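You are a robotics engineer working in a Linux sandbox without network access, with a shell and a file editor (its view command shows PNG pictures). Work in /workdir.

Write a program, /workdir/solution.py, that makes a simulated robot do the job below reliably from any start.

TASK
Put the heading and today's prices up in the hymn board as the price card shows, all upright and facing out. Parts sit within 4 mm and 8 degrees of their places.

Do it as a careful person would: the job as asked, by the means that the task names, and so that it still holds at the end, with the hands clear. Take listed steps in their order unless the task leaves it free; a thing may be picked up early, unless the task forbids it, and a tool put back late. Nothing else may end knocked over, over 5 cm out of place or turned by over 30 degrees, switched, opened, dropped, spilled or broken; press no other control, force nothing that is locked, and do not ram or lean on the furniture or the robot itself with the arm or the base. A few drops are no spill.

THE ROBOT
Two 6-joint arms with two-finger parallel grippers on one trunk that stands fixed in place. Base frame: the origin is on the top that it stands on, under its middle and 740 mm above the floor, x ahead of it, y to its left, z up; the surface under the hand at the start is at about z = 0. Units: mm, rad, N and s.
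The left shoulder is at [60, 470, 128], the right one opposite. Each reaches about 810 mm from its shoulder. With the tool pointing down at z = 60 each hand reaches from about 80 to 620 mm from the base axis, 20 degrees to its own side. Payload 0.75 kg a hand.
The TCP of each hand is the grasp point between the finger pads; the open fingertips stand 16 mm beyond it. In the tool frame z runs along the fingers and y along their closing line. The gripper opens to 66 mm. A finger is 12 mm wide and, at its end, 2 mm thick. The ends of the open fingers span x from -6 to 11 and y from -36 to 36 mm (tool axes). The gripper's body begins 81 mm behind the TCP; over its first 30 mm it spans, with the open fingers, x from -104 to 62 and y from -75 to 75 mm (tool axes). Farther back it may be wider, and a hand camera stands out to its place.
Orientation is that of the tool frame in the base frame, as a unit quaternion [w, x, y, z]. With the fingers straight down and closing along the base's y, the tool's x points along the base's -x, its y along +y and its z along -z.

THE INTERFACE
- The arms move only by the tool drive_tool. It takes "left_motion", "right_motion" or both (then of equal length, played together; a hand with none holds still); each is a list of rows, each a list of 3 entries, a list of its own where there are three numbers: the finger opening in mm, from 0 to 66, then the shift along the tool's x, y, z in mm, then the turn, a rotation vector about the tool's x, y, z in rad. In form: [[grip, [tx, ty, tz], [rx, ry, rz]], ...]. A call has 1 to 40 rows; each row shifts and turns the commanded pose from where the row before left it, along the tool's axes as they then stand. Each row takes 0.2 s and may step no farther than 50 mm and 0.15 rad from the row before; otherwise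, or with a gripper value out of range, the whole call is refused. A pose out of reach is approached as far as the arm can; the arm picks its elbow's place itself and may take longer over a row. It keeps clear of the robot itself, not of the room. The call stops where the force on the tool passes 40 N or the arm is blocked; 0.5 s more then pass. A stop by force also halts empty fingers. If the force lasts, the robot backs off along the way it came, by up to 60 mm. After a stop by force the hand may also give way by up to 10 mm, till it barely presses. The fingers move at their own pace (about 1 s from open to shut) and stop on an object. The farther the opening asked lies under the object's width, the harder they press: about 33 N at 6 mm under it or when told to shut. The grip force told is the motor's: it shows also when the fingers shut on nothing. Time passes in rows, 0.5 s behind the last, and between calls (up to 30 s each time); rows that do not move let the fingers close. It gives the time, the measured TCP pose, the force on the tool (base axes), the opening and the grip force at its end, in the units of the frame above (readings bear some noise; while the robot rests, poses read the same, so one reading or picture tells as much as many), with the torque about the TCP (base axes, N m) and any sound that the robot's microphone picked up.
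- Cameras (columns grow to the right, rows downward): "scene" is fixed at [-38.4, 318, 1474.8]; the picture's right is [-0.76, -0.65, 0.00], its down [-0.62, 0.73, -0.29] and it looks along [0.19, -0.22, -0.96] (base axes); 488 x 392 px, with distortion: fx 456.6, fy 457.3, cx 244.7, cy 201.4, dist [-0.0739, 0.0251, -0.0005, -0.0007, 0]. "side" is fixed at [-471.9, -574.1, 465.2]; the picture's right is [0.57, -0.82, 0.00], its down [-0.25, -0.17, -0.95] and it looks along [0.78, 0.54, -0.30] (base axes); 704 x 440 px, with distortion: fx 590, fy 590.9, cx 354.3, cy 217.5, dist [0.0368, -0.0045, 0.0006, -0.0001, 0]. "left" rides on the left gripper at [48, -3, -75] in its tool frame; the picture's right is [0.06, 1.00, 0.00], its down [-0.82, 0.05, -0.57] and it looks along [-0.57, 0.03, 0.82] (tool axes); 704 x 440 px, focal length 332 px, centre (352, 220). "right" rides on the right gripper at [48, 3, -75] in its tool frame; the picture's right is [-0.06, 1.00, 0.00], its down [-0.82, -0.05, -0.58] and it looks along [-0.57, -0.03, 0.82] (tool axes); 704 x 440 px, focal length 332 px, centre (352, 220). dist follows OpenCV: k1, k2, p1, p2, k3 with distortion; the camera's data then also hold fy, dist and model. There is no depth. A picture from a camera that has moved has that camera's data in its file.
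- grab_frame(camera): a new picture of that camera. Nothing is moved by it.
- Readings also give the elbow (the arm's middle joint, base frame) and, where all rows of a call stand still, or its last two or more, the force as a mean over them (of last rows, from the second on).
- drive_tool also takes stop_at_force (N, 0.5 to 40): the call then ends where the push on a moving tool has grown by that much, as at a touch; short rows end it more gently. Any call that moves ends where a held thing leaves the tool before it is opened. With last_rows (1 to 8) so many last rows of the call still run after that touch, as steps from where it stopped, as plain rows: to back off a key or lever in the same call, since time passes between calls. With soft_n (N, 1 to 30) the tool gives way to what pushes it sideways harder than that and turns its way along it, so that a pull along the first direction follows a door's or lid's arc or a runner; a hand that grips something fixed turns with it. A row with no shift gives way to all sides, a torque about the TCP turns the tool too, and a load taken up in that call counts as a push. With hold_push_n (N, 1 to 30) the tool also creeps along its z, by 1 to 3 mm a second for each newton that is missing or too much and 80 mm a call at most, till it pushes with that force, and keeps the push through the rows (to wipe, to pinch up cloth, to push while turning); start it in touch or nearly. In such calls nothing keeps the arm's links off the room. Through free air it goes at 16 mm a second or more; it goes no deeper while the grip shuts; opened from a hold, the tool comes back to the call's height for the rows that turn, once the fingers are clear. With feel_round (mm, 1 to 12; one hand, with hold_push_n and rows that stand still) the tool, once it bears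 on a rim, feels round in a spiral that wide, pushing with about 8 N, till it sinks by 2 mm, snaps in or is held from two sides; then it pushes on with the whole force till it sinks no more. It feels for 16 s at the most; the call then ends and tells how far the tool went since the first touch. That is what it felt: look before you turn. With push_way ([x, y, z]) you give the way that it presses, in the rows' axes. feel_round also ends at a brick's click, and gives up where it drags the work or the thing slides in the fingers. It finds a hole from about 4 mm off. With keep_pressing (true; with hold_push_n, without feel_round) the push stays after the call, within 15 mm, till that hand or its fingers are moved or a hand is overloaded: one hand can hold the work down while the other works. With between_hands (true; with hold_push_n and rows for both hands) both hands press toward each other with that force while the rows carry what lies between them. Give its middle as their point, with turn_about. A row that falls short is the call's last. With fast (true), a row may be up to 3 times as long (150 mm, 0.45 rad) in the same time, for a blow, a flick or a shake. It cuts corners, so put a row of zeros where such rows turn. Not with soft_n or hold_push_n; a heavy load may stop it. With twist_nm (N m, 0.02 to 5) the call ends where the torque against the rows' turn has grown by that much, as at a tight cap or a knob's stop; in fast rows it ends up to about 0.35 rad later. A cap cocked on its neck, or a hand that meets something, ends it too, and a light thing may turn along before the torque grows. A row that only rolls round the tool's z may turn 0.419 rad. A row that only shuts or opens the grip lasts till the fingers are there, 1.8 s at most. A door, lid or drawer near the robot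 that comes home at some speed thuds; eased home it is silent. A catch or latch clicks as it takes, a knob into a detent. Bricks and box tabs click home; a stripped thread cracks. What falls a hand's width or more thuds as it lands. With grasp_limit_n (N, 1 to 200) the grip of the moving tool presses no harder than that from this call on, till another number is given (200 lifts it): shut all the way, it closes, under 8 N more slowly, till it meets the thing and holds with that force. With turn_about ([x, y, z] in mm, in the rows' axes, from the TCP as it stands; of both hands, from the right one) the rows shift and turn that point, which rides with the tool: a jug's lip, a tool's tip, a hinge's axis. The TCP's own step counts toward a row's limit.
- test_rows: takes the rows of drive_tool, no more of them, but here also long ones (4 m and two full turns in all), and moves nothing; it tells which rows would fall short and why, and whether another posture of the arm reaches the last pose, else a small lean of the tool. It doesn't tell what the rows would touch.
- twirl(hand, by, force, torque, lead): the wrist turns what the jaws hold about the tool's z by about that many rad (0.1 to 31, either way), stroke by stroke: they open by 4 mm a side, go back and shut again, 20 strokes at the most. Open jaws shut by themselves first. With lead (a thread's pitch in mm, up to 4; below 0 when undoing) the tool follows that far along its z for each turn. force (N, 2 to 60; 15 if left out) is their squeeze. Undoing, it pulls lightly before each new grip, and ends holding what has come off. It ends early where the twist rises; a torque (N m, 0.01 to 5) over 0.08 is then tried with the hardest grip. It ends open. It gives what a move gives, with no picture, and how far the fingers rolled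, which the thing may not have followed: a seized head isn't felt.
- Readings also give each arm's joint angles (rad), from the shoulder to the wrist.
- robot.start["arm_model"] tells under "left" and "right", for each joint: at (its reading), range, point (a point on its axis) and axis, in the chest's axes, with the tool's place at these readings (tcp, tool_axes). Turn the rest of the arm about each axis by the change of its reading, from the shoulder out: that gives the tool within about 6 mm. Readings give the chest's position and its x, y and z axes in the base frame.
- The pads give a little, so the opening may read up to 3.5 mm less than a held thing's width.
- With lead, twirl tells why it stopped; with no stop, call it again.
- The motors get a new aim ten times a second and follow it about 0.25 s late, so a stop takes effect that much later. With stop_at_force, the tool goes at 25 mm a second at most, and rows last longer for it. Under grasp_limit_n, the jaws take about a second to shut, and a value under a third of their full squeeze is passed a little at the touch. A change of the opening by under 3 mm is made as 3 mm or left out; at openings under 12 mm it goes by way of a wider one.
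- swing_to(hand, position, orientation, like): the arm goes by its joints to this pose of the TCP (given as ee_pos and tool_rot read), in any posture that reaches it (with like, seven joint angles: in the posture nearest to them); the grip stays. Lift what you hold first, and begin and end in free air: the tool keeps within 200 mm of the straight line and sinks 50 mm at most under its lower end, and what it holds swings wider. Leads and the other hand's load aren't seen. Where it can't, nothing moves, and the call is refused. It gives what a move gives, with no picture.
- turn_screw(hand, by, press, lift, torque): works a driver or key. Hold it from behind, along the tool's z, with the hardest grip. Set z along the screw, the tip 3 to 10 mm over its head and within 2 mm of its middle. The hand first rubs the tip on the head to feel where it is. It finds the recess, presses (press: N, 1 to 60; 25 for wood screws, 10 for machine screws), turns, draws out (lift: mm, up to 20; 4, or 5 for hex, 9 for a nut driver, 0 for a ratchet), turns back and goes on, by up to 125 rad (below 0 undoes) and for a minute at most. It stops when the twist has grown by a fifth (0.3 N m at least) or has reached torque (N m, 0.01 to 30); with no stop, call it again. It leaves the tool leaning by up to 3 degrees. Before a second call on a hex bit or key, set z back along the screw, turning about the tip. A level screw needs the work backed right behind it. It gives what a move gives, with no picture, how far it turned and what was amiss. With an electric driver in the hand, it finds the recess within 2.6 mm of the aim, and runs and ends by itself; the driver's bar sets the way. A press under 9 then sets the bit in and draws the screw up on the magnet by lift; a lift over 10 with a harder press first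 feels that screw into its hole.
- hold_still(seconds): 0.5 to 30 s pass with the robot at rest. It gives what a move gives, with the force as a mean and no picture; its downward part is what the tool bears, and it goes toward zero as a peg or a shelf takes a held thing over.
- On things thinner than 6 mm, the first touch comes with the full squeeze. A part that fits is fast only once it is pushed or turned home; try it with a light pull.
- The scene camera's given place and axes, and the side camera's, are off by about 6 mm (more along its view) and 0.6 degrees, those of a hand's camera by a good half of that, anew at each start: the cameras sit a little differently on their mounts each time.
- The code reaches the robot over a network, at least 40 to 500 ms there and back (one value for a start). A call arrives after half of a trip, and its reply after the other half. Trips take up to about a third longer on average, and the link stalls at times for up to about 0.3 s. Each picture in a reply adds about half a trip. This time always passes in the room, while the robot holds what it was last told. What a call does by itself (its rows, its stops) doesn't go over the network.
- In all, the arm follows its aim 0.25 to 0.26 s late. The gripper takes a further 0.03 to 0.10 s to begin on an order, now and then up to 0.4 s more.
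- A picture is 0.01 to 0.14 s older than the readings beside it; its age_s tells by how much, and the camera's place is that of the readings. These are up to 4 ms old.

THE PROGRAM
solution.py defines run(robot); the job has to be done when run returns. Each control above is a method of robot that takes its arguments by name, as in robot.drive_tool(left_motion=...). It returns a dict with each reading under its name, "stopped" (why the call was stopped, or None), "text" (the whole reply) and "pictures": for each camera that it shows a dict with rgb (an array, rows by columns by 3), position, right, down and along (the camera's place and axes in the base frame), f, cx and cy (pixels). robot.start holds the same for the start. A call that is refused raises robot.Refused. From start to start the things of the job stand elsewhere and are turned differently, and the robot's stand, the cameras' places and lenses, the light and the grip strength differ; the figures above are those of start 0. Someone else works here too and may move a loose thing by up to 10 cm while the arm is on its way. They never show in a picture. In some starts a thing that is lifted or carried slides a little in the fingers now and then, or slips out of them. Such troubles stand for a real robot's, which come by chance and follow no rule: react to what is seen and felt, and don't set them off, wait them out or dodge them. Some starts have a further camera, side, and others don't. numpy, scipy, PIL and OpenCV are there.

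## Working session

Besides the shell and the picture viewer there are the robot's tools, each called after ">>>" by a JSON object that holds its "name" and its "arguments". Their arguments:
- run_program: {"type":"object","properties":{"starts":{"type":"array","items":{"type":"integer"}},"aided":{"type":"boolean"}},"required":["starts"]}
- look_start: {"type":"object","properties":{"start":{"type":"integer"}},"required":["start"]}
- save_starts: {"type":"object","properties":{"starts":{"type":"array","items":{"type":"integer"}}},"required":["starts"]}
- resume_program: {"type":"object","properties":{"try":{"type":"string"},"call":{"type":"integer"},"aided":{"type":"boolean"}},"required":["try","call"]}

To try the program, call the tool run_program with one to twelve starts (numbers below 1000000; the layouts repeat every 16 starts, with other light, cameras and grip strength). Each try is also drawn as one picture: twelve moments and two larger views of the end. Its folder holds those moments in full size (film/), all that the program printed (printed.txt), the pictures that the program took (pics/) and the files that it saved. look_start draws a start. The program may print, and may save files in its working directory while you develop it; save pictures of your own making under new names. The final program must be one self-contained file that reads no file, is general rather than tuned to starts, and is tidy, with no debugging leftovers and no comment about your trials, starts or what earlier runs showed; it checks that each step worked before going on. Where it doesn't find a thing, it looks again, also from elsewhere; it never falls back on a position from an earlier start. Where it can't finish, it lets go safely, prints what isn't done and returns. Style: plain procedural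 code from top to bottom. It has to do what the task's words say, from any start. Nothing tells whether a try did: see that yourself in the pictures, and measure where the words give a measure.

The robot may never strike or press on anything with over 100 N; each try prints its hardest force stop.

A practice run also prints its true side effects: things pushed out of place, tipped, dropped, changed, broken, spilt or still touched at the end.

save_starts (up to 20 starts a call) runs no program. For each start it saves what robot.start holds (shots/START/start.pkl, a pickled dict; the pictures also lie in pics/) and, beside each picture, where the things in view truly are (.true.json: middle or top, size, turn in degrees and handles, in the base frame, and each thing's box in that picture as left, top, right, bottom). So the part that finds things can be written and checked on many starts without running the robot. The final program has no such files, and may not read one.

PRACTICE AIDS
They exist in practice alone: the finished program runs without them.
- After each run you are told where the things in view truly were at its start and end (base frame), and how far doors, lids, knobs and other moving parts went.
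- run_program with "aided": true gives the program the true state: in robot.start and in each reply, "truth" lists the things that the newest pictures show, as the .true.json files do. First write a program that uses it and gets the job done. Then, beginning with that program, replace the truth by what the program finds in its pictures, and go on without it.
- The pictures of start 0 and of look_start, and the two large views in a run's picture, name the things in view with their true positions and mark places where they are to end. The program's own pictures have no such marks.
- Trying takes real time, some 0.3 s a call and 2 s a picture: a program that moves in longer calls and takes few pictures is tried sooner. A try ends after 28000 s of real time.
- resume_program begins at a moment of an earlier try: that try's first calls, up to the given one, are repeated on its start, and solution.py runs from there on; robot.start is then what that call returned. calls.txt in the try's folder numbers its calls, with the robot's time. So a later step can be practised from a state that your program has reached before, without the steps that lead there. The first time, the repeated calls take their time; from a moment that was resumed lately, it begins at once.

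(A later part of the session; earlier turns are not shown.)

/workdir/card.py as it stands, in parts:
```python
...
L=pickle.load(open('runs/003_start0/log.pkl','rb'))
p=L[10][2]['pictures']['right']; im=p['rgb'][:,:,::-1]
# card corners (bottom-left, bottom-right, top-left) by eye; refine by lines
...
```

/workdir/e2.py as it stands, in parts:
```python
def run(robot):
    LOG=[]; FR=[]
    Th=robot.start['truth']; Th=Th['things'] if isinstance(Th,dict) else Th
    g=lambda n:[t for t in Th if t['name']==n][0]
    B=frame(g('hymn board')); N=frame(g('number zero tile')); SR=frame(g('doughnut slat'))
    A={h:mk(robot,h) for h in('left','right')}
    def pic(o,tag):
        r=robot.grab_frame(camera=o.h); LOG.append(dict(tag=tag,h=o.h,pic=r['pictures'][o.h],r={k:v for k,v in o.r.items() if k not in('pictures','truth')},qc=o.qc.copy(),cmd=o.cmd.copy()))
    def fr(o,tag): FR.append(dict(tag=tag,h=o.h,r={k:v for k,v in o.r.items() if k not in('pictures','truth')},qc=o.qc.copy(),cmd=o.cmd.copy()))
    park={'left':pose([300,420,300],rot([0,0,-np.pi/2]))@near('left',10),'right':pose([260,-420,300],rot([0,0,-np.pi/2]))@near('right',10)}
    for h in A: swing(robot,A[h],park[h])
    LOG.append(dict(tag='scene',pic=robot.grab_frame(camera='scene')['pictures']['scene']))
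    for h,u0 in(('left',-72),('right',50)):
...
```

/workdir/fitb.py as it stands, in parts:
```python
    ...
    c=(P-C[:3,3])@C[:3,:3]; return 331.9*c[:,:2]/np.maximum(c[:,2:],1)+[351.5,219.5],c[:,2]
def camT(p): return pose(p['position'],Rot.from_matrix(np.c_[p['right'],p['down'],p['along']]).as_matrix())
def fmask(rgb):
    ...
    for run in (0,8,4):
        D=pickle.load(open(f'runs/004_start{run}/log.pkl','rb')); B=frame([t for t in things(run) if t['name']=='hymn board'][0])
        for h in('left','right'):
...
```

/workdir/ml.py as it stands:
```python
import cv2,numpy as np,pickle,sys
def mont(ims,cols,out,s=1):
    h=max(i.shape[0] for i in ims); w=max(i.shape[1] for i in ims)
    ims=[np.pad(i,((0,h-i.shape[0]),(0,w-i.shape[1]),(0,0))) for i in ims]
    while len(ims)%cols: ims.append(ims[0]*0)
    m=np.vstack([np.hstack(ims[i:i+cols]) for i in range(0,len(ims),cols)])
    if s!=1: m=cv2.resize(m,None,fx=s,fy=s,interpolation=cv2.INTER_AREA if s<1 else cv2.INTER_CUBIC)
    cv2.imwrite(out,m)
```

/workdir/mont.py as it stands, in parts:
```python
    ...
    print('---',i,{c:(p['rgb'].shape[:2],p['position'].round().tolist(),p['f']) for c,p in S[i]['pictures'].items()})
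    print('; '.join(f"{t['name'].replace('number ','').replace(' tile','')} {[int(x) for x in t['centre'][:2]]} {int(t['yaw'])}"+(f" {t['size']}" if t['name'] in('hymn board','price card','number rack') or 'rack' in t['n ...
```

View /workdir/v/a.png

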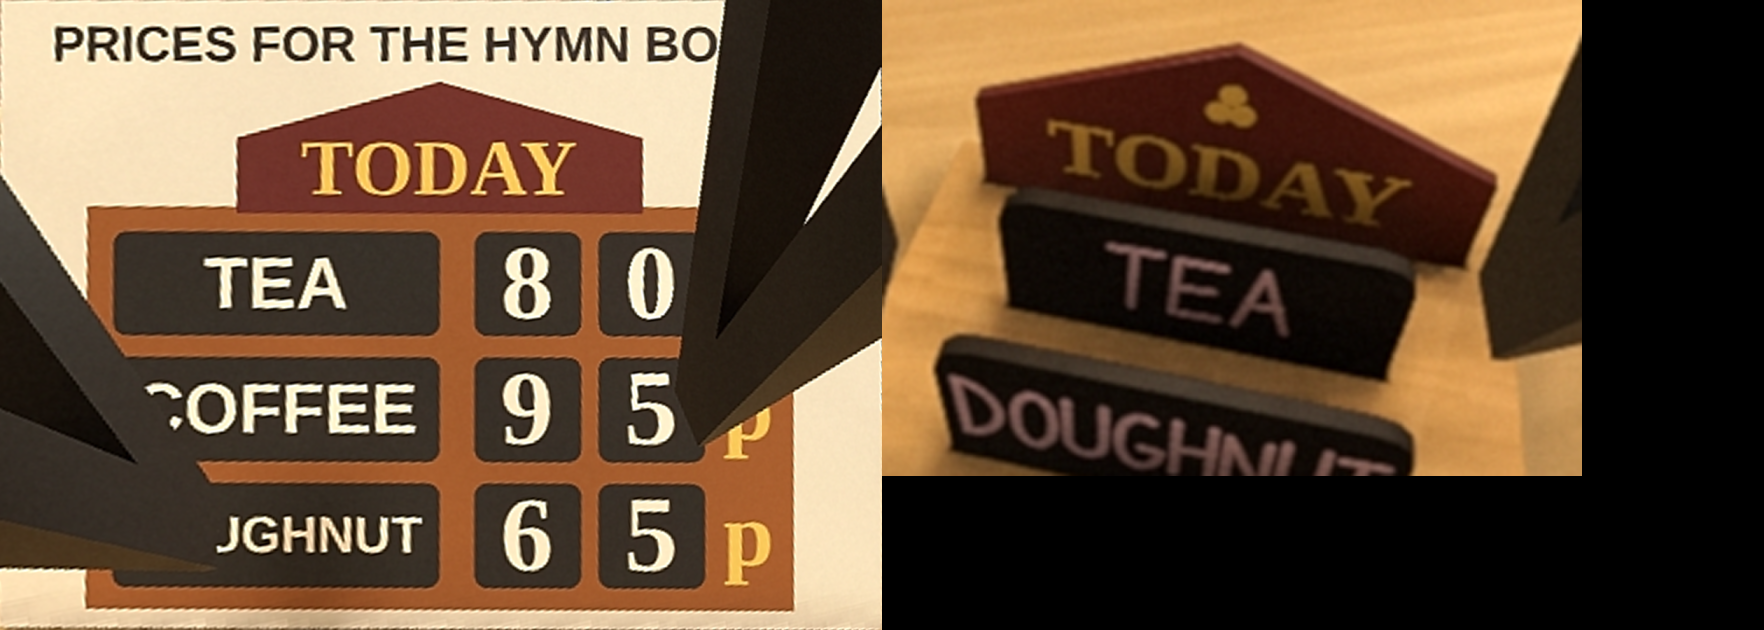

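```bash
cd /workdir; mkdir -p src; cat > src/1_base.py <<'E'
"""Put the heading and the day's prices up in the hymn board, as the price card shows.

The scene camera tells roughly where the board, the two racks and the card stand. The hand
cameras then fit edge models of these things, and one Kalman filter keeps both their places
and the arms' joint errors. The card's words and digits are matched against the plates' faces,
and each plate is taken by its top edge, carried over and lowered into its slot.

A thing's own frame lies on the table: u to the right as seen from its front, v to its back,
z up. A plate's frame lies at the middle of its lower edge. Lengths are in mm.
"""
from types import SimpleNamespace

import cv2
import numpy as np
from scipy.ndimage import map_coordinates, maximum_filter
from scipy.optimize import linear_sum_assignment
from scipy.spatial import ConvexHull
from scipy.spatial.transform import Rotation

# Plates, slots and furniture.
PLATE_SIZE = {"tile": (42.0, 64.0), "slat": (120.0, 64.0), "heading": (170.0, 88.0)}
THICKNESS = 6.0
SLOT_DEPTH = 12.0
TREAD_Z = [25.0, 77.5, 130.0, 182.5]
TREAD_FRONT = [-93.0, -43.0, 7.0, 57.0]
SLOT_V = [-79.0, -29.0, 21.0, 71.0]
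COLUMNS = [("slat", -72.2), ("tile", 25.2), ("tile", 77.5)]
CARD_LEAN = np.radians(28.0)
CARD_COLUMNS = [(-155.7, -1.0), (16.5, 66.3), (75.5, 125.3)]
CARD_ROWS = [(20.3, 69.1), (80.3, 129.1), (140.3, 189.1)]

# The robot.
JOINTS = [0, 1, 3, 4, 5, 6]
WIDE, AJAR = 66.0, 28.0
FINGER_OUTLINE = np.array([[14.7, 18.1, -20.0], [7.7, 1.5, 16.0], [7.7, 0.0, 16.0],
                           [-2.3, 0.0, 16.0], [-17.0, 4.0, -25.0]])


# ---------------------------------------------------------------- poses and solids

def rot(vector):
    return cv2.Rodrigues(np.array(vector, float))[0]


def turn_of(matrix):
    return Rotation.from_matrix(matrix).as_rotvec()


def pose(position=(0, 0, 0), turn=(0, 0, 0)):
    result = np.eye(4)
    result[:3, :3] = rot(turn)
    result[:3, 3] = position
    return result


def pose_from(position, axes):
    result = np.eye(4)
    result[:3, :3] = Rotation.from_matrix(axes).as_matrix()
    result[:3, 3] = position
    return result


def inv(frame):
    result = np.eye(4)
    result[:3, :3] = frame[:3, :3].T
    result[:3, 3] = -frame[:3, :3].T @ frame[:3, 3]
    return result


def apply(frame, points):
    return np.asarray(points, float) @ frame[:3, :3].T + frame[:3, 3]


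def difference(start, end):
    """The shift and the turn from one pose to another, in the first one's axes."""
    step = inv(start) @ end
    return np.r_[step[:3, 3], turn_of(step[:3, :3])]


def between(start, end, step):
    """Poses along the straight line, about step mm apart, without the first."""
    change = difference(start, end)
    count = int(max(np.linalg.norm(change[:3]), 250 * np.linalg.norm(change[3:])) / step) + 1
    return [start @ pose(change[:3] * k / count, change[3:] * k / count) for k in range(1, count + 1)]


def grid(*axes):
    return np.array(np.meshgrid(*axes, indexing="ij"), float).reshape(len(axes), -1).T


def solid(points):
    """The convex hull of points: its face planes, and its edges with the two faces at each."""
    points = np.array(points, float)
    hull = ConvexHull(points)
    planes, face = np.unique(hull.equations.round(5) + 0.0, axis=0, return_inverse=True)
    face = face.ravel()
    edges = [[*np.delete(corners, k), face[i], face[other]]
             for i, corners in enumerate(hull.simplices)
             for k, other in enumerate(hull.neighbors[i]) if face[i] < face[other]]
    return SimpleNamespace(points=points, planes=planes, edges=np.array(edges))


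def moved(body, frame):
    return SimpleNamespace(points=apply(frame, body.points), planes=body.planes @ inv(frame), edges=body.edges)


def first_hit(bodies, origin, rays):
    """For each ray, the multiple of it at which it first enters one of the solids."""
    nearest = np.full(len(rays), np.inf)
    for body in bodies:
        rate = rays @ body.planes[:, :3].T + 1e-12
        reach = -(body.planes @ np.r_[origin, 1]) / rate
        enter = np.where(rate < 0, reach, 0).max(1)
        leave = np.where(rate > 0, reach, np.inf).min(1)
        nearest = np.minimum(nearest, np.where(enter < leave, enter, np.inf))
    return nearest


def plate_solid(kind):
    width, height = PLATE_SIZE[kind]
    if kind == "heading":
        half = [(width / 2, 0), (width / 2, 60), (0, height)]
    else:
        radius = 10.0
        half = [(width / 2, 0)] + [(width / 2 - radius * (1 - np.cos(a)), height - radius * (1 - np.sin(a)))
                                   for a in np.linspace(0, np.pi / 2, 5)]
    return solid(np.unique([(s * u, t * THICKNESS / 2, z) for u, z in half for s in (-1, 1) for t in (-1, 1)], axis=0))


PLATES = {kind: plate_solid(kind) for kind in PLATE_SIZE}


# ---------------------------------------------------------------- models of the things

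def new_slot(kind, u, v, top, filled):
    return SimpleNamespace(kind=kind, frame=pose([u, v, top - SLOT_DEPTH]), filled=filled)


def line(start, end, dark_side, signed=True, weight=1.0):
    """A straight edge. An unsigned one may be darker on either side."""
    return np.r_[start, end, dark_side, signed, weight].astype(float)


def rim_lines(slot):
    """The outline of a slot's dark lining, just under its bevel."""
    u, v, z = PLATE_SIZE[slot.kind][0] / 2 + 0.85, 3.5, SLOT_DEPTH - 1
    lines = []
    for s in (-1, 1):
        lines.append(line(*apply(slot.frame, [[-u, s * v, z], [u, s * v, z]]), [0, -s, 0]))
        lines.append(line(*apply(slot.frame, [[s * u, -2.4, z], [s * u, 2.4, z]]), [-s, 0, 0], weight=2.0))
    return lines


def new_thing(name, index, slots, solids, lines):
    return SimpleNamespace(name=name, index=np.arange(index, index + 3), slots=slots, solids=solids,
                           lines=np.array(lines + [rim for slot in slots for rim in rim_lines(slot)]))


def board_model(index):
    slots = [new_slot(kind, u, SLOT_V[row], TREAD_Z[row], False) for row in range(3) for kind, u in COLUMNS]
    slots.append(new_slot("heading", 0, SLOT_V[3], TREAD_Z[3], False))
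    inner, outer, back = 145.7, 157.2, 85.0
    solids, lines = [], []
    for front, rear, z in zip(TREAD_FRONT, TREAD_FRONT[1:] + [back], TREAD_Z):
        solids.append(solid(grid([-inner, inner], [front + 0.5, back - 0.5], [0, z - 1.6])))
        lines.append(line([-inner, front, z], [inner, front, z], [0, 1, 1], False, 0.6))
        lines += [line([s * inner, front + 2, z], [s * inner, rear - 2, z], [s, 0, 0], False, 0.6) for s in (-1, 1)]
    lines.append(line([-inner, back, TREAD_Z[3]], [inner, back, TREAD_Z[3]], [0, -1, -1], False, 0.6))
    cheek = [(-93, 0), (-93, 38.3), (73, 221.5), (92, 205), (92, 0)]
    for s in (-1, 1):
        solids.append(solid([(s * u, v, z) for u in (inner + 0.5, outer - 0.5) for v, z in cheek]))
        lines += [line([s * u, -93, 39.3], [s * u, 72.6, 222], [-s, 0, 0], False, 0.3) for u in (inner, outer)]
    return new_thing("hymn board", index, slots, solids, lines)


def rack_model(name, index, size, slots):
    base = solid(grid([-size[0] / 2, size[0] / 2], [-size[1] / 2, size[1] / 2], [0, 16.4]))
    return new_thing(name, index, [new_slot(kind, u, v, 18.0, True) for kind, u, v in slots], [base], [])


def on_card(u, s):
    """The point of the card's face that lies s up its slope."""
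    return np.stack(np.broadcast_arrays(u, np.sin(CARD_LEAN) * s, np.cos(CARD_LEAN) * s), -1)


def card_model(index):
    lines = []
    for left, right in CARD_COLUMNS:
        for low, high in CARD_ROWS:
            lines += [line(on_card(left + 6, s), on_card(right - 6, s), on_card(0, way)) for s, way in ((low, 1), (high, -1))]
            lines += [line(on_card(u, low + 6), on_card(u, high - 6), [way, 0, 0]) for u, way in ((left, 1), (right, -1))]
    body = solid([(u, v, z) for u in (-210, 210) for v, z in ((3, 0), (193, 0), (144, 265))])
    return new_thing("price card", index, [], [body], lines)


def plates_in(thing, but=None):
    return [moved(PLATES[slot.kind], slot.frame) for slot in thing.slots if slot.filled and slot is not but]


def thing_pose(thing, state):
    x, y, yaw = state[thing.index]
    return pose([x, y, 0], [0, 0, yaw])


# ---------------------------------------------------------------- kinematics

def new_arm(start, hand, index):
    model, chest = start["arm_model"][hand], np.array(start["chest position"])
    axes = np.array(model["axis"])[JOINTS]
    arm = SimpleNamespace(
        hand=hand, side=1 if hand == "left" else -1, index=np.arange(index, index + 6),
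        zero=np.array(model["at"])[JOINTS], axes=axes / np.linalg.norm(axes, axis=1)[:, None],
        points=np.array(model["point"])[JOINTS] + chest, limits=np.array(model["range"])[JOINTS],
        tool=pose_from(model["tcp"] + chest, np.array(model["tool_axes"]).T),
        grip=WIDE, way=np.zeros(6), bias=np.zeros((3, 6)), mount=np.zeros(3), held=None, in_hand=None)
    take_readings(arm, start)
    arm.command = arm.read.copy()
    arm.lens = inv(arm.read) @ camera_pose(start["pictures"][hand])
    return arm


def take_readings(arm, reply):
    w, x, y, z = reply[arm.hand + "_tool_rot"]
    arm.read = pose(reply[arm.hand + "_ee_pos"], Rotation.from_quat([x, y, z, w]).as_rotvec())
    arm.joints = inverse(arm, arm.read, np.array(reply[arm.hand + "_joint angles"])[JOINTS])[0]
    arm.opening = reply[arm.hand + "_opening"]


def links(arm, joints):
    """The tool's pose, and the axis and a point of each joint."""
    turn, shift = np.eye(3), np.zeros(3)
    axes, points = np.empty((6, 3)), np.empty((6, 3))
    for k, angle in enumerate(joints - arm.zero):
        axes[k], points[k] = turn @ arm.axes[k], turn @ arm.points[k] + shift
        turn = turn @ rot(arm.axes[k] * angle)
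        shift = points[k] - turn @ arm.points[k]
    frame = np.eye(4)
    frame[:3, :3], frame[:3, 3] = turn, shift
    return frame @ arm.tool, axes, points


def forward(arm, joints):
    return links(arm, joints)[0]


def inverse(arm, target, seed=None):
    """Joint angles for a pose of the tool, and whether they reach it well within their range."""
    if seed is None:
        wrist = apply(target, [0, 0, -200]) - arm.points[0]
        bearing, facing = np.arctan2(wrist[1], wrist[0]), np.arctan2(target[1, 0], target[0, 0])
        seed = [-arm.side * bearing, 0, 1.5, 0, 1.6, arm.side * ((facing - bearing) % (2 * np.pi) - np.pi)]
    joints = np.array(seed, float)
    for _ in range(30):
        tool, axes, points = links(arm, joints)
        error = np.r_[target[:3, 3] - tool[:3, 3], 200 * turn_of(target[:3, :3] @ tool[:3, :3].T)]
        if np.abs(error).max() < 0.01:
            low, high = arm.limits.T
            return joints, bool((joints > low + 0.15).all() and (joints < high - 0.1).all() and joints[4] > 0.25)
        rates = np.c_[np.cross(axes, tool[:3, 3] - points), 200 * axes].T
        step = np.linalg.solve(rates.T @ rates + 10 * np.eye(6), rates.T @ error)
        joints += step * min(1, 0.4 / np.abs(step).max())
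    return joints, False


def tool_pose(job, arm):
    """Where the tool truly is, as far as the pictures have shown the joints' errors."""
    return forward(arm, arm.joints + job.state[arm.index])


def joints_for(job, arm, target, seed=None):
    """The joint readings at which the tool truly has this pose."""
    error = job.state[arm.index]
    joints, reached = inverse(arm, target, None if seed is None else seed + error)
    return joints - error, reached


E
cat > src/3_vision.py <<'E'
# ---------------------------------------------------------------- pictures and edges

def camera_pose(picture):
    return pose_from(picture["position"], np.c_[picture["right"], picture["down"], picture["along"]])


def project(picture, camera, points):
    """Pixels of points, with NaN for those behind the camera."""
    local = apply(inv(camera), points)
    flat = local[..., :2] / np.where(local[..., 2:] > 10, local[..., 2:], np.nan)
    if "dist" in picture:
        k1, k2, p1, p2, k3 = picture["dist"]
        x, y = flat[..., 0], flat[..., 1]
        r2 = x * x + y * y
        radial = 1 + r2 * (k1 + r2 * (k2 + r2 * k3))
        flat = np.stack([x * radial + 2 * p1 * x * y + p2 * (r2 + 2 * x * x),
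                         y * radial + p1 * (r2 + 2 * y * y) + 2 * p2 * x * y], -1)
    return flat * [picture["f"], picture.get("fy", picture["f"])] + [picture["cx"] - 0.5, picture["cy"] - 0.5]


def rays_through(picture, camera, pixels):
    flat = (pixels - [picture["cx"] - 0.5, picture["cy"] - 0.5]) / picture["f"]
    return np.c_[flat, np.ones(len(flat))] @ camera[:3, :3].T


def sample(image, pixels, outside=0.0):
    pixels = np.nan_to_num(pixels, nan=-9.0)
    return map_coordinates(image, [pixels[..., 1], pixels[..., 0]], order=1, cval=outside)


def blur(image, sigma):
    return cv2.GaussianBlur(np.asarray(image, np.float32), (0, 0), sigma)


def finger_corners(opening):
    return [(FINGER_OUTLINE + [0, opening / 2, 0]) * [1, s, 1] for s in (-1, 1)]


def free_area(arm, picture):
    """1 where a hand camera's picture isn't covered by the fingers."""
    height, width = picture["rgb"].shape[:2]
    covered = np.zeros((height, width), np.uint8)
    for border, corners in zip((0, width), finger_corners(arm.opening)):
        outer, heel, top, low, inner = project(picture, pose(arm.mount) @ arm.lens, corners)
        shoulder = heel + (outer - heel) * 35 / (outer - heel)[1]
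        foot = low + (inner - low) * (height - low[1]) / (inner - low)[1]
        outline = [top, heel, shoulder, (border, shoulder[1]), (border, height), foot, low]
        cv2.fillPoly(covered, [np.int32(outline)], 1)
    return 1.0 - cv2.dilate(covered, np.ones((11, 11)))


def take_shot(job, arm):
    picture = job.robot.grab_frame(camera=arm.hand)["pictures"][arm.hand]
    return SimpleNamespace(picture=picture, red=blur(picture["rgb"][..., 0], 0.7),
                           free=free_area(arm, picture), joints=arm.joints.copy())


def silhouette(body, eye, weight):
    """The edges of a dark solid that form its outline as seen from a point."""
    facing = body.planes @ np.r_[eye, 1] > 0
    middle = body.points.mean(0)
    return [line(body.points[a], body.points[b], middle - body.points[a], True, weight)
            for a, b, one, other in body.edges if facing[one] != facing[other]]


def edge_points(picture, camera, lines):
    """Points along the lines, with their pixels and the normals towards the dark side."""
    lines = np.array(lines)
    along = lines[:, 3:6] - lines[:, :3]
    length = np.linalg.norm(along, axis=1)
    counts = np.where(length < 4.5, 1, np.maximum(3, length // 3.5)).astype(int)
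    which = np.repeat(np.arange(len(lines)), counts)
    part = np.concatenate([(np.arange(count) + 0.5) / count for count in counts])
    points = lines[which, :3] + along[which] * part[:, None]
    pixels = project(picture, camera, points)
    tangent = project(picture, camera, points + 1e-3 * along[which]) - pixels
    normals = tangent[:, ::-1] * [-1, 1] / (np.linalg.norm(tangent, axis=1)[:, None] + 1e-12)
    darker = project(picture, camera, points + 1e-3 * lines[which, 6:9]) - pixels
    normals *= np.sign((darker * normals).sum(1))[:, None]
    return SimpleNamespace(points=points, pixels=pixels, normals=normals,
                           signed=lines[which, 9] > 0, weight=lines[which, 10])


def only(edges, keep):
    return SimpleNamespace(**{name: values[keep] for name, values in vars(edges).items()})


def visible_edges(shot, camera, lines, light, dark):
    """The edge points that show in a shot: not hidden, and with no dark solid beside them."""
    edges = edge_points(shot.picture, camera, lines)
    eye = camera[:3, 3]
    beside = [edges.pixels + reach * edges.normals for reach in (-4, 4)]
    edges = only(edges, (sample(shot.free, beside[0]) > 0.9) & (sample(shot.free, beside[1]) > 0.9))
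    rays = edges.points - eye
    keep = first_hit(light + dark, eye, rays) > 1 - 0.3 / np.linalg.norm(rays, axis=1)
    for reach in (2.5, 6):
        rays = rays_through(shot.picture, camera, edges.pixels - reach * edges.normals)
        keep &= first_hit(dark, eye, rays) >= first_hit(light, eye, rays)
    return only(edges, keep)


def edge_offsets(image, edges, reach):
    """How far along its normal each edge point's edge lies in the image, and whether one was found."""
    steps = np.arange(-reach - 1, reach + 1.01, 0.5)
    profile = sample(image, edges.pixels[:, None] + edges.normals[:, None] * steps[:, None], np.nan)
    fall = profile[:, :-2] - profile[:, 2:]
    fall = np.nan_to_num(np.where(edges.signed[:, None], fall, np.abs(fall)))
    best = (fall * np.exp(-0.6 * (steps[1:-1] / reach) ** 2))[:, 1:-1].argmax(1) + 1
    rows = np.arange(len(best))
    before, peak, after = fall[rows, best - 1], fall[rows, best], fall[rows, best + 1]
    offsets = steps[1:-1][best] + 0.25 * np.clip((after - before) / (2 * peak - before - after + 1e-6), -1, 1)
    return offsets, (peak > np.where(edges.signed, 7, 3.5)) & (peak >= before) & (peak >= after)


def edge_rates(picture, camera, edges):
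    """How the edge points move along their normals as the camera shifts and turns."""
    local = apply(inv(camera), edges.points)
    slope = picture["f"] * np.c_[edges.normals, -(edges.normals * local[:, :2]).sum(1) / local[:, 2]] / local[:, 2:]
    return np.c_[-slope, np.cross(slope, local)]


def fit_edges(shot, camera_at, edges_at, covariance, change, reaches):
    """Fit a state's change, whose prior has this covariance, to the edges in a shot."""
    prior = np.linalg.inv(covariance)
    result = SimpleNamespace(change=change, covariance=covariance, share=0.0, count=0)
    for reach in reaches:
        camera = camera_at(change)
        edges = edges_at(camera)
        offsets, found = edge_offsets(shot.red, edges, reach)
        if found.sum() < 6:
            return SimpleNamespace(change=change, covariance=covariance, share=0.0, count=0)
        motion = np.array([difference(camera, camera_at(change + 1e-4 * unit)) for unit in np.eye(len(change))]).T / 1e-4
        rates = edge_rates(shot.picture, camera, edges) @ motion
        step = np.zeros(len(change))
        for _ in range(6):
            miss = offsets - rates @ step
            weight = found * edges.weight / (1 + (miss / max(0.7, reach / 4)) ** 2) / max(1, reach / 3) ** 2
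            information = prior + rates.T @ (rates * weight[:, None])
            step = np.linalg.solve(information, rates.T @ (weight * offsets) - prior @ change)
        change = change + step
        good = found & (np.abs(offsets - rates @ step) < 1.5)
        counted = edges.signed | good
        result = SimpleNamespace(change=change, covariance=np.linalg.inv(information),
                                 share=good.sum() / max(1, counted.sum()), count=int(good.sum()))
    return result


def darkening(image, sigma):
    """The image's slope towards the dark, as two pictures."""
    smooth = blur(np.log(image + 20), sigma)
    return [-cv2.Sobel(smooth, cv2.CV_32F, *order) * sigma / 3 for order in ((1, 0), (0, 1))]


def edge_match(slopes, pixels, normals):
    """How well each of several sets of pixels lies on edges with these normals."""
    height, width = slopes[0].shape
    inside = (pixels > 0).all(-1) & (pixels < [width - 1, height - 1]).all(-1)
    columns, rows = np.moveaxis(np.where(inside[..., None], pixels + 0.5, 0).astype(int), -1, 0)
    fall = slopes[0][rows, columns] * normals[:, 0] + slopes[1][rows, columns] * normals[:, 1]
    return (np.clip(fall, -0.1, 0.5) * inside).sum(-1)


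def calibrate_camera(arm, shots):
    """Find how a hand's camera sits on its mount from the open fingers' outline."""
    picture = shots[0].picture
    shot = SimpleNamespace(picture=picture, red=np.mean([each.red for each in shots], 0))
    lines = []
    for s, (outer, heel, top, low, inner) in zip((-1, 1), finger_corners(arm.opening)):
        lines += [line(heel + 0.1 * (outer - heel), heel + 0.7 * (outer - heel), [-1, 0, -1]),
                  line(top + 0.15 * (low - top), top + 0.85 * (low - top), [0, s, 0], weight=2.0),
                  line(low + 0.1 * (inner - low), low + 0.9 * (inner - low), [0, s, 0])]
    edges = edge_points(picture, arm.lens, lines)
    shifts = grid(np.arange(-9, 9, 0.5), np.arange(-9, 9, 0.5), np.arange(-16, 16, 1.0))
    match = edge_match(darkening(shot.red, 1.5), project(picture, arm.lens, edges.points - shifts[:, None]), edges.normals)
    fit = fit_edges(shot, lambda shift: pose(shift) @ arm.lens, lambda camera: edge_points(picture, camera, lines),
                    25 * np.eye(3), shifts[match.argmax()], (4, 3, 2))
    if fit.share > 0.7:
        arm.mount = fit.change
    return fit.share > 0.7


# ---------------------------------------------------------------- following things with a hand's camera

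def camera_in(thing, arm, shot, state):
    tool = forward(arm, shot.joints + state[arm.index])
    return inv(thing_pose(thing, state)) @ tool @ pose(arm.mount) @ arm.lens


def thing_edges(thing, arm, shot, camera):
    dark = plates_in(thing)
    weight = 0.1 if thing.name == "hymn board" else 0.6
    lines = list(thing.lines) + [each for body in dark for each in silhouette(body, camera[:3, 3], weight)]
    if arm.held:
        dark.append(moved(PLATES[arm.held], camera @ inv(pose(arm.mount) @ arm.lens) @ arm.in_hand))
    return visible_edges(shot, camera, lines, thing.solids, dark)


def likely_cameras(thing, arm, shot, camera, span):
    """Camera poses that bring the thing's edges onto the picture's, for it lying up to span mm off."""
    edges = thing_edges(thing, arm, shot, camera)
    edges = only(edges, np.flatnonzero(edges.signed)[::max(1, edges.signed.sum() // 200)])
    if len(edges.points) < 10:
        return []
    middle = edges.points.mean(0)
    steps = np.arange(-span, span, np.linalg.norm(middle - camera[:3, 3]) / 110)
    shifts = grid(steps, steps, [0])
    yaws = np.radians(np.arange(-12, 12.1, 2))
    slopes = [slope * shot.free for slope in darkening(shot.red, 2.0)]
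    turns = [pose(middle, [0, 0, yaw]) @ pose(-middle) for yaw in yaws]
    match = np.array([edge_match(slopes, project(shot.picture, camera, apply(turn, edges.points) + shifts[:, None]),
                                 edges.normals) for turn in turns])
    cube = match.reshape(len(yaws), len(steps), len(steps))
    peaks = np.flatnonzero(cube == maximum_filter(cube, 5))
    best = peaks[np.argsort(-match.ravel()[peaks])[:6]]
    return [inv(pose(shifts[k % len(shifts)]) @ turns[k // len(shifts)]) @ camera for k in best]


def track(job, thing, arm, shot, span=0):
    """Update the filter from a shot of a thing; with a span, search that far for it first."""
    index = np.r_[arm.index, thing.index]
    covariance = job.covariance[np.ix_(index, index)]

    def camera_at(change):
        state = job.state.copy()
        state[index] += change
        return camera_in(thing, arm, shot, state)

    def fit_from(change, reaches):
        return fit_edges(shot, camera_at, lambda camera: thing_edges(thing, arm, shot, camera), covariance, change, reaches)

    fits = [fit_from(np.zeros(9), (9, 6, 4, 3, 2))]
    if span:
        camera = camera_at(np.zeros(9))
        motion = np.array([difference(camera, camera_at(1e-4 * unit)) for unit in np.eye(9)]).T / 1e-4
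        gain = covariance @ motion.T @ np.linalg.inv(motion @ covariance @ motion.T + np.diag([0.01] * 3 + [1e-7] * 3))
        fits += [fit_from(gain @ difference(camera, other), (8, 6, 4, 3, 2, 2))
                 for other in likely_cameras(thing, arm, shot, camera, span)]
    fit = max(fits, key=lambda each: each.count * each.share)
    fit.surprise = np.sqrt(fit.change @ np.linalg.solve(covariance, fit.change))
    if fit.share < 0.62 or fit.count < 25 or fit.surprise > 9:
        return False
    spread = job.covariance[:, index] @ np.linalg.inv(covariance)
    job.state += spread @ fit.change
    job.covariance += spread @ (fit.covariance - covariance) @ spread.T
    return True


# ---------------------------------------------------------------- finding things with the scene camera

def ring(half_u, half_v, z, centre_v=0):
    return np.r_[grid([-half_u, half_u], np.linspace(-half_v, half_v, 14) + centre_v, [z]),
                 grid(np.linspace(-half_u, half_u, 14), [centre_v - half_v, centre_v + half_v], [z])]


def scene_pattern(thing):
    """Triples of a feature's name, points that have it and points that lack it."""
    if thing.name == "price card":
        margin = np.r_[grid([-195, -180, 180, 195], np.arange(20, 290, 30)), grid(np.arange(-160, 161, 40), [292])]
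        panel = np.r_[grid([-160, 160], np.arange(20, 200, 30)), grid(np.arange(-140, 141, 35), [14, 75, 135, 195])]
        around = np.r_[grid([-225, 225], np.arange(20, 290, 30)), grid(np.arange(-200, 201, 40), [-20])]
        return [("white", on_card(*margin.T), on_card(*np.r_[panel, around].T))]
    marks, gaps = [], []
    for slot in thing.slots:
        half = PLATE_SIZE[slot.kind][0] / 2 - 5
        across = np.linspace(-half, half, int(half / 8) + 2)
        marks.append(apply(slot.frame, grid(across, [0], [32, 56] if slot.filled else [SLOT_DEPTH])))
        gaps.append(apply(slot.frame, grid(across, [-11, 11, 20, 30], [SLOT_DEPTH])))
    marks, gaps = np.concatenate(marks), np.concatenate(gaps)
    if thing.name == "hymn board":
        treads = np.concatenate([grid(np.linspace(-138, 138, 12), [v + 4, v + 28], [z])
                                 for v, z in zip(TREAD_FRONT, TREAD_Z)])
        return [("dark", marks, gaps), ("brown", treads, ring(170, 105, 0))]
    half_u, half_v = thing.solids[0].points.max(0)[:2]
    return [("dark", marks, np.r_[gaps, ring(half_u, half_v, 18), ring(half_u + 15, half_v + 15, 0)])]


def scene_features(job, picture):
    """Pictures of how dark, brown and white the scene is beside the table, with the arms left out."""
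    camera = camera_pose(picture)
    rgb = blur(picture["rgb"], 0.7) + 1
    table = project(picture, camera, grid(np.arange(50, 600, 20), np.arange(-450, 451, 20), [0]))
    colours = np.array([sample(rgb[..., k], table) for k in range(3)]).T
    rgb /= np.median(colours[colours[:, 0] >= np.percentile(colours[:, 0], 60)], 0)
    features = {"dark": np.clip(1.6 * (0.8 - rgb[..., 0]), 0, 1),
                "brown": np.clip((0.96 - rgb[..., 1] / rgb[..., 0]) / 0.12, 0, 1) * (rgb[..., 0] > 0.3),
                "white": np.clip((rgb[..., 2] / rgb[..., 0] - 1.1) / 0.4, 0, 1) * np.clip(5 * rgb[..., 0] - 3, 0, 1)}
    covered = np.zeros(rgb.shape[:2], np.uint8)
    for arm in job.arms:
        tool, _, points = links(arm, arm.joints)
        chain = np.r_[points, [apply(tool, [0, 0, -60])]]
        for a, b in zip(chain, chain[1:]):
            ends = np.int32(project(picture, camera, [a, b]))
            cv2.line(covered, tuple(ends[0]), tuple(ends[1]), 1, int(90 * picture["f"] / np.linalg.norm(a - camera[:3, 3])))
    return {name: np.where(covered, np.nan, image).astype(np.float32) for name, image in features.items()}


def scan(thing, picture, features, middle, xs, ys, yaws):
    """The best match of a thing's pattern over a grid of places, and that place."""
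    camera = camera_pose(picture)
    pitch, margin = xs[1] - xs[0], int(300 / (xs[1] - xs[0]))
    plane = grid(*[values[0] + pitch * np.arange(-margin, len(values) + margin) for values in (xs, ys)])
    eye = apply(inv(pose([*middle[:2], 0], [0, 0, middle[2]])), camera[:3, 3])
    layers, scores = {}, np.zeros((len(yaws), len(xs), len(ys)), np.float32)
    for name, marks, gaps in scene_pattern(thing):
        gaps = gaps[first_hit(plates_in(thing) + thing.solids[4:], eye, gaps - eye) > 0.999]
        for points, sign in ((marks, 1), (gaps, -1)):
            for z in set(points[:, 2]):
                if (name, z) not in layers:
                    seen = sample(features[name], project(picture, camera, np.c_[plane, np.full(len(plane), z)]), np.nan)
                    layers[name, z] = np.nan_to_num(seen, nan=0.2).reshape(len(xs) + 2 * margin, -1)
            for score, yaw in zip(scores, yaws):
                cells = np.rint(apply(pose(turn=[0, 0, yaw]), points)[:, :2] / pitch).astype(int) + margin
                total = sum(layers[name, z][i:i + len(xs), j:j + len(ys)] for (i, j), z in zip(cells, points[:, 2]))
                score += total * (sign / len(points))
    k, i, j = np.unravel_index(scores.argmax(), scores.shape)
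    return scores.max() / len(scene_pattern(thing)), np.array([xs[i], ys[j], yaws[k]])


def find_in_scene(job, thing, picture):
    """Put a thing into the filter anew, where the scene picture shows it."""
    features = scene_features(job, picture)
    side = {"slat rack": 1, "number rack": -1}.get(thing.name, 0)
    xs, ys = np.arange(40, 720, 5.0), np.arange(-600 if side < 1 else -50, 600 if side > -1 else 50, 5.0)
    _, place = scan(thing, picture, features, [300, 300 * side, -np.pi / 2], xs, ys, np.radians(np.arange(-138, -41, 4)))
    near = np.arange(-15, 15.1, 2.5)
    score, place = scan(thing, picture, features, place, place[0] + near, place[1] + near, place[2] + np.radians(np.arange(-6, 7)))
    if score < 0.2:
        return False
    job.state[thing.index] = place
    job.covariance[thing.index, :] = job.covariance[:, thing.index] = 0
    job.covariance[thing.index, thing.index] = [15.0 ** 2, 15.0 ** 2, 0.04 ** 2]
    return True


def new_job(robot):
    job = SimpleNamespace(robot=robot, arms=[new_arm(robot.start, "left", 0), new_arm(robot.start, "right", 6)])
    job.board = board_model(12)
    job.slats = rack_model("slat rack", 15, (200, 230), [("slat", 0, v) for v in (-100, -50, 0, 50)] + [("heading", 0, 100)])
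    job.tiles = rack_model("number rack", 18, (190, 160), [("tile", u, v) for v in (-60, 0, 60) for u in (-60, 0, 60)])
    job.card = card_model(21)
    job.things = [job.board, job.slats, job.tiles, job.card]
    job.state = np.zeros(24)
    job.covariance = np.diag(np.r_[np.tile([0.02, 0.02, 0.025, 0.04, 0.04, 0.07], 2), np.ones(12)] ** 2)
    return job


E
cat > lib.py <<'E'
import glob as _g
exec(''.join(open(f).read() for f in sorted(_g.glob('/workdir/src/[0-9]*.py'))))
import pickle,json,time
from ml import mont
np.set_printoptions(linewidth=200,suppress=True,precision=2)
def things(i):
    T={}
    for f in _g.glob(f'/workdir/shots/{i}/pics/*.true.json'):
        for t in json.load(open(f))['things']: T[t['name']]=t
    return T
def truth_places(T):
    f=lambda t:np.array([*t['centre'][:2],np.radians(t['yaw'])])
    o=[f(T['hymn board']),f(T['doughnut slat']),f(T['number zero tile'])]
    if 'price card' in T: c=f(T['price card']); c[:2]+=(rot([0,0,c[2]])@[0,-96.5,0])[:2]; o.append(c)
    return o
def overlay(job,thing,arm,shot,s=1):
    im=cv2.resize(shot.picture['rgb'][:,:,::-1],None,fx=s,fy=s,interpolation=cv2.INTER_CUBIC).copy()
    e=thing_edges(thing,arm,shot,camera_in(thing,arm,shot,job.state)); off,f=edge_offsets(shot.red,e,2)
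    for x,o,ok,sg in zip(e.pixels,off,f,e.signed): cv2.circle(im,tuple(int(v) for v in((x+.5)*s-.5)*16),14,((0,255,0) if sg else (255,255,0)) if ok and abs(o)<1.5 else (0,0,255),-1,cv2.LINE_AA,4)
    return im
E
cat > t_scene.py <<'E'
from lib import *
import sys,os
_scan=scan; SC=[]
def scan2(*a):
    r=_scan(*a); SC.append(r[0]); return r
find_in_scene.__globals__['scan']=scan2
for i in [int(a) for a in sys.argv[1:]] or range(16):
    S=pickle.load(open(f'shots/{i}/start.pkl','rb')); job=new_job(SimpleNamespace(start=S)); tp=truth_places(things(i)); t=time.time(); o=''
    for k,th in enumerate(job.things):
        ok=find_in_scene(job,th,S['pictures']['scene']); d=job.state[th.index]-(tp[k] if k<len(tp) else 0); o+=f' | {SC[-1]:.2f} {d[0]:4.0f} {d[1]:4.0f} {np.degrees(d[2]):3.0f}'
    print(f'{i:3d}',o,round(time.time()-t,1))
E
python3 t_scene.py
```

```text
  0  | 0.43    3  -13   0 | 0.52   -4  -15   0 | 0.58   -4   -0  -1 | 0.83    6  -10   0 0.7
  1  | 0.39    2  -11   0 | 0.65   14   -4   0 | 0.40   18   -1  -1 | 0.79  545 -450 -95 0.7
  2  | 0.39    1    2   0 | 0.43   -5    0  -3 | 0.58   -6    6   0 | 0.95  520 -212 -97 0.7
  3  | 0.53   -3  -20   0 | 0.45   -2  -25   0 | 0.58   -8  -13  -1 | 0.93  485 -210 -93 0.7
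  4  | 0.48    5   -8   1 | 0.59   -4  -16   0 | 0.74    6   -8   0 | 0.65   19   -5  -2 0.7
  5  | 0.51   14    5   0 | 0.37   12    2   2 | 0.76   14    7   0 | 0.97  495 -315 -75 0.7
  6  | 0.40    4   -3  -0 | 0.67   -2    0   1 | 0.68   -2    1  -1 | 0.65   11  -11   0 0.7
  7  | 0.53    2   -6  -1 | 0.61   -2  -11  -2 | 0.73   -4   -6   1 | 0.99    9   -8   1 0.7
  8  | 0.41  -14    2   0 | 0.70   -0   -0   0 | 0.66   -1    1   0 | 0.91   12    1  -0 0.7
  9  | 0.43    2    5  -1 | 0.48   -5    2  -1 | 0.70   -3   10   0 | 0.66    8   12   0 0.7
 10  | 0.44  -20    9   0 | 0.72  -10  -11   0 | 0.64   -7   -9  -1 | 0.58    4   -7  -5 0.7
 11  | 0.39   -2   18  -1 | 0.22 -163   18  -3 | 0.69  -10   14  -1 | 0.92  548 -282 -99 0.7
 12  | 0.35   -7   -6   1 | 0.72    3   -6  -1 | 0.50    4    0   0 | 0.95  518 -405 -97 0.7
 13  | 0.30  -10    5   0 | 0.48  -14    3  -1 | 0.51  -18   10   1 | 0.98  518 -242 -86 0.7
 14  | 0.54   21  -10   0 | 0.36  -33  -28   0 | 0.54   16  -10  -1 | 0.89   32  -12  -1 0.7
 15  | 0.51    8  -19   1 | 0.44   -2  -18  -1 | 0.60    6  -12   1 | 0.91  518 -250 -93 0.7
```

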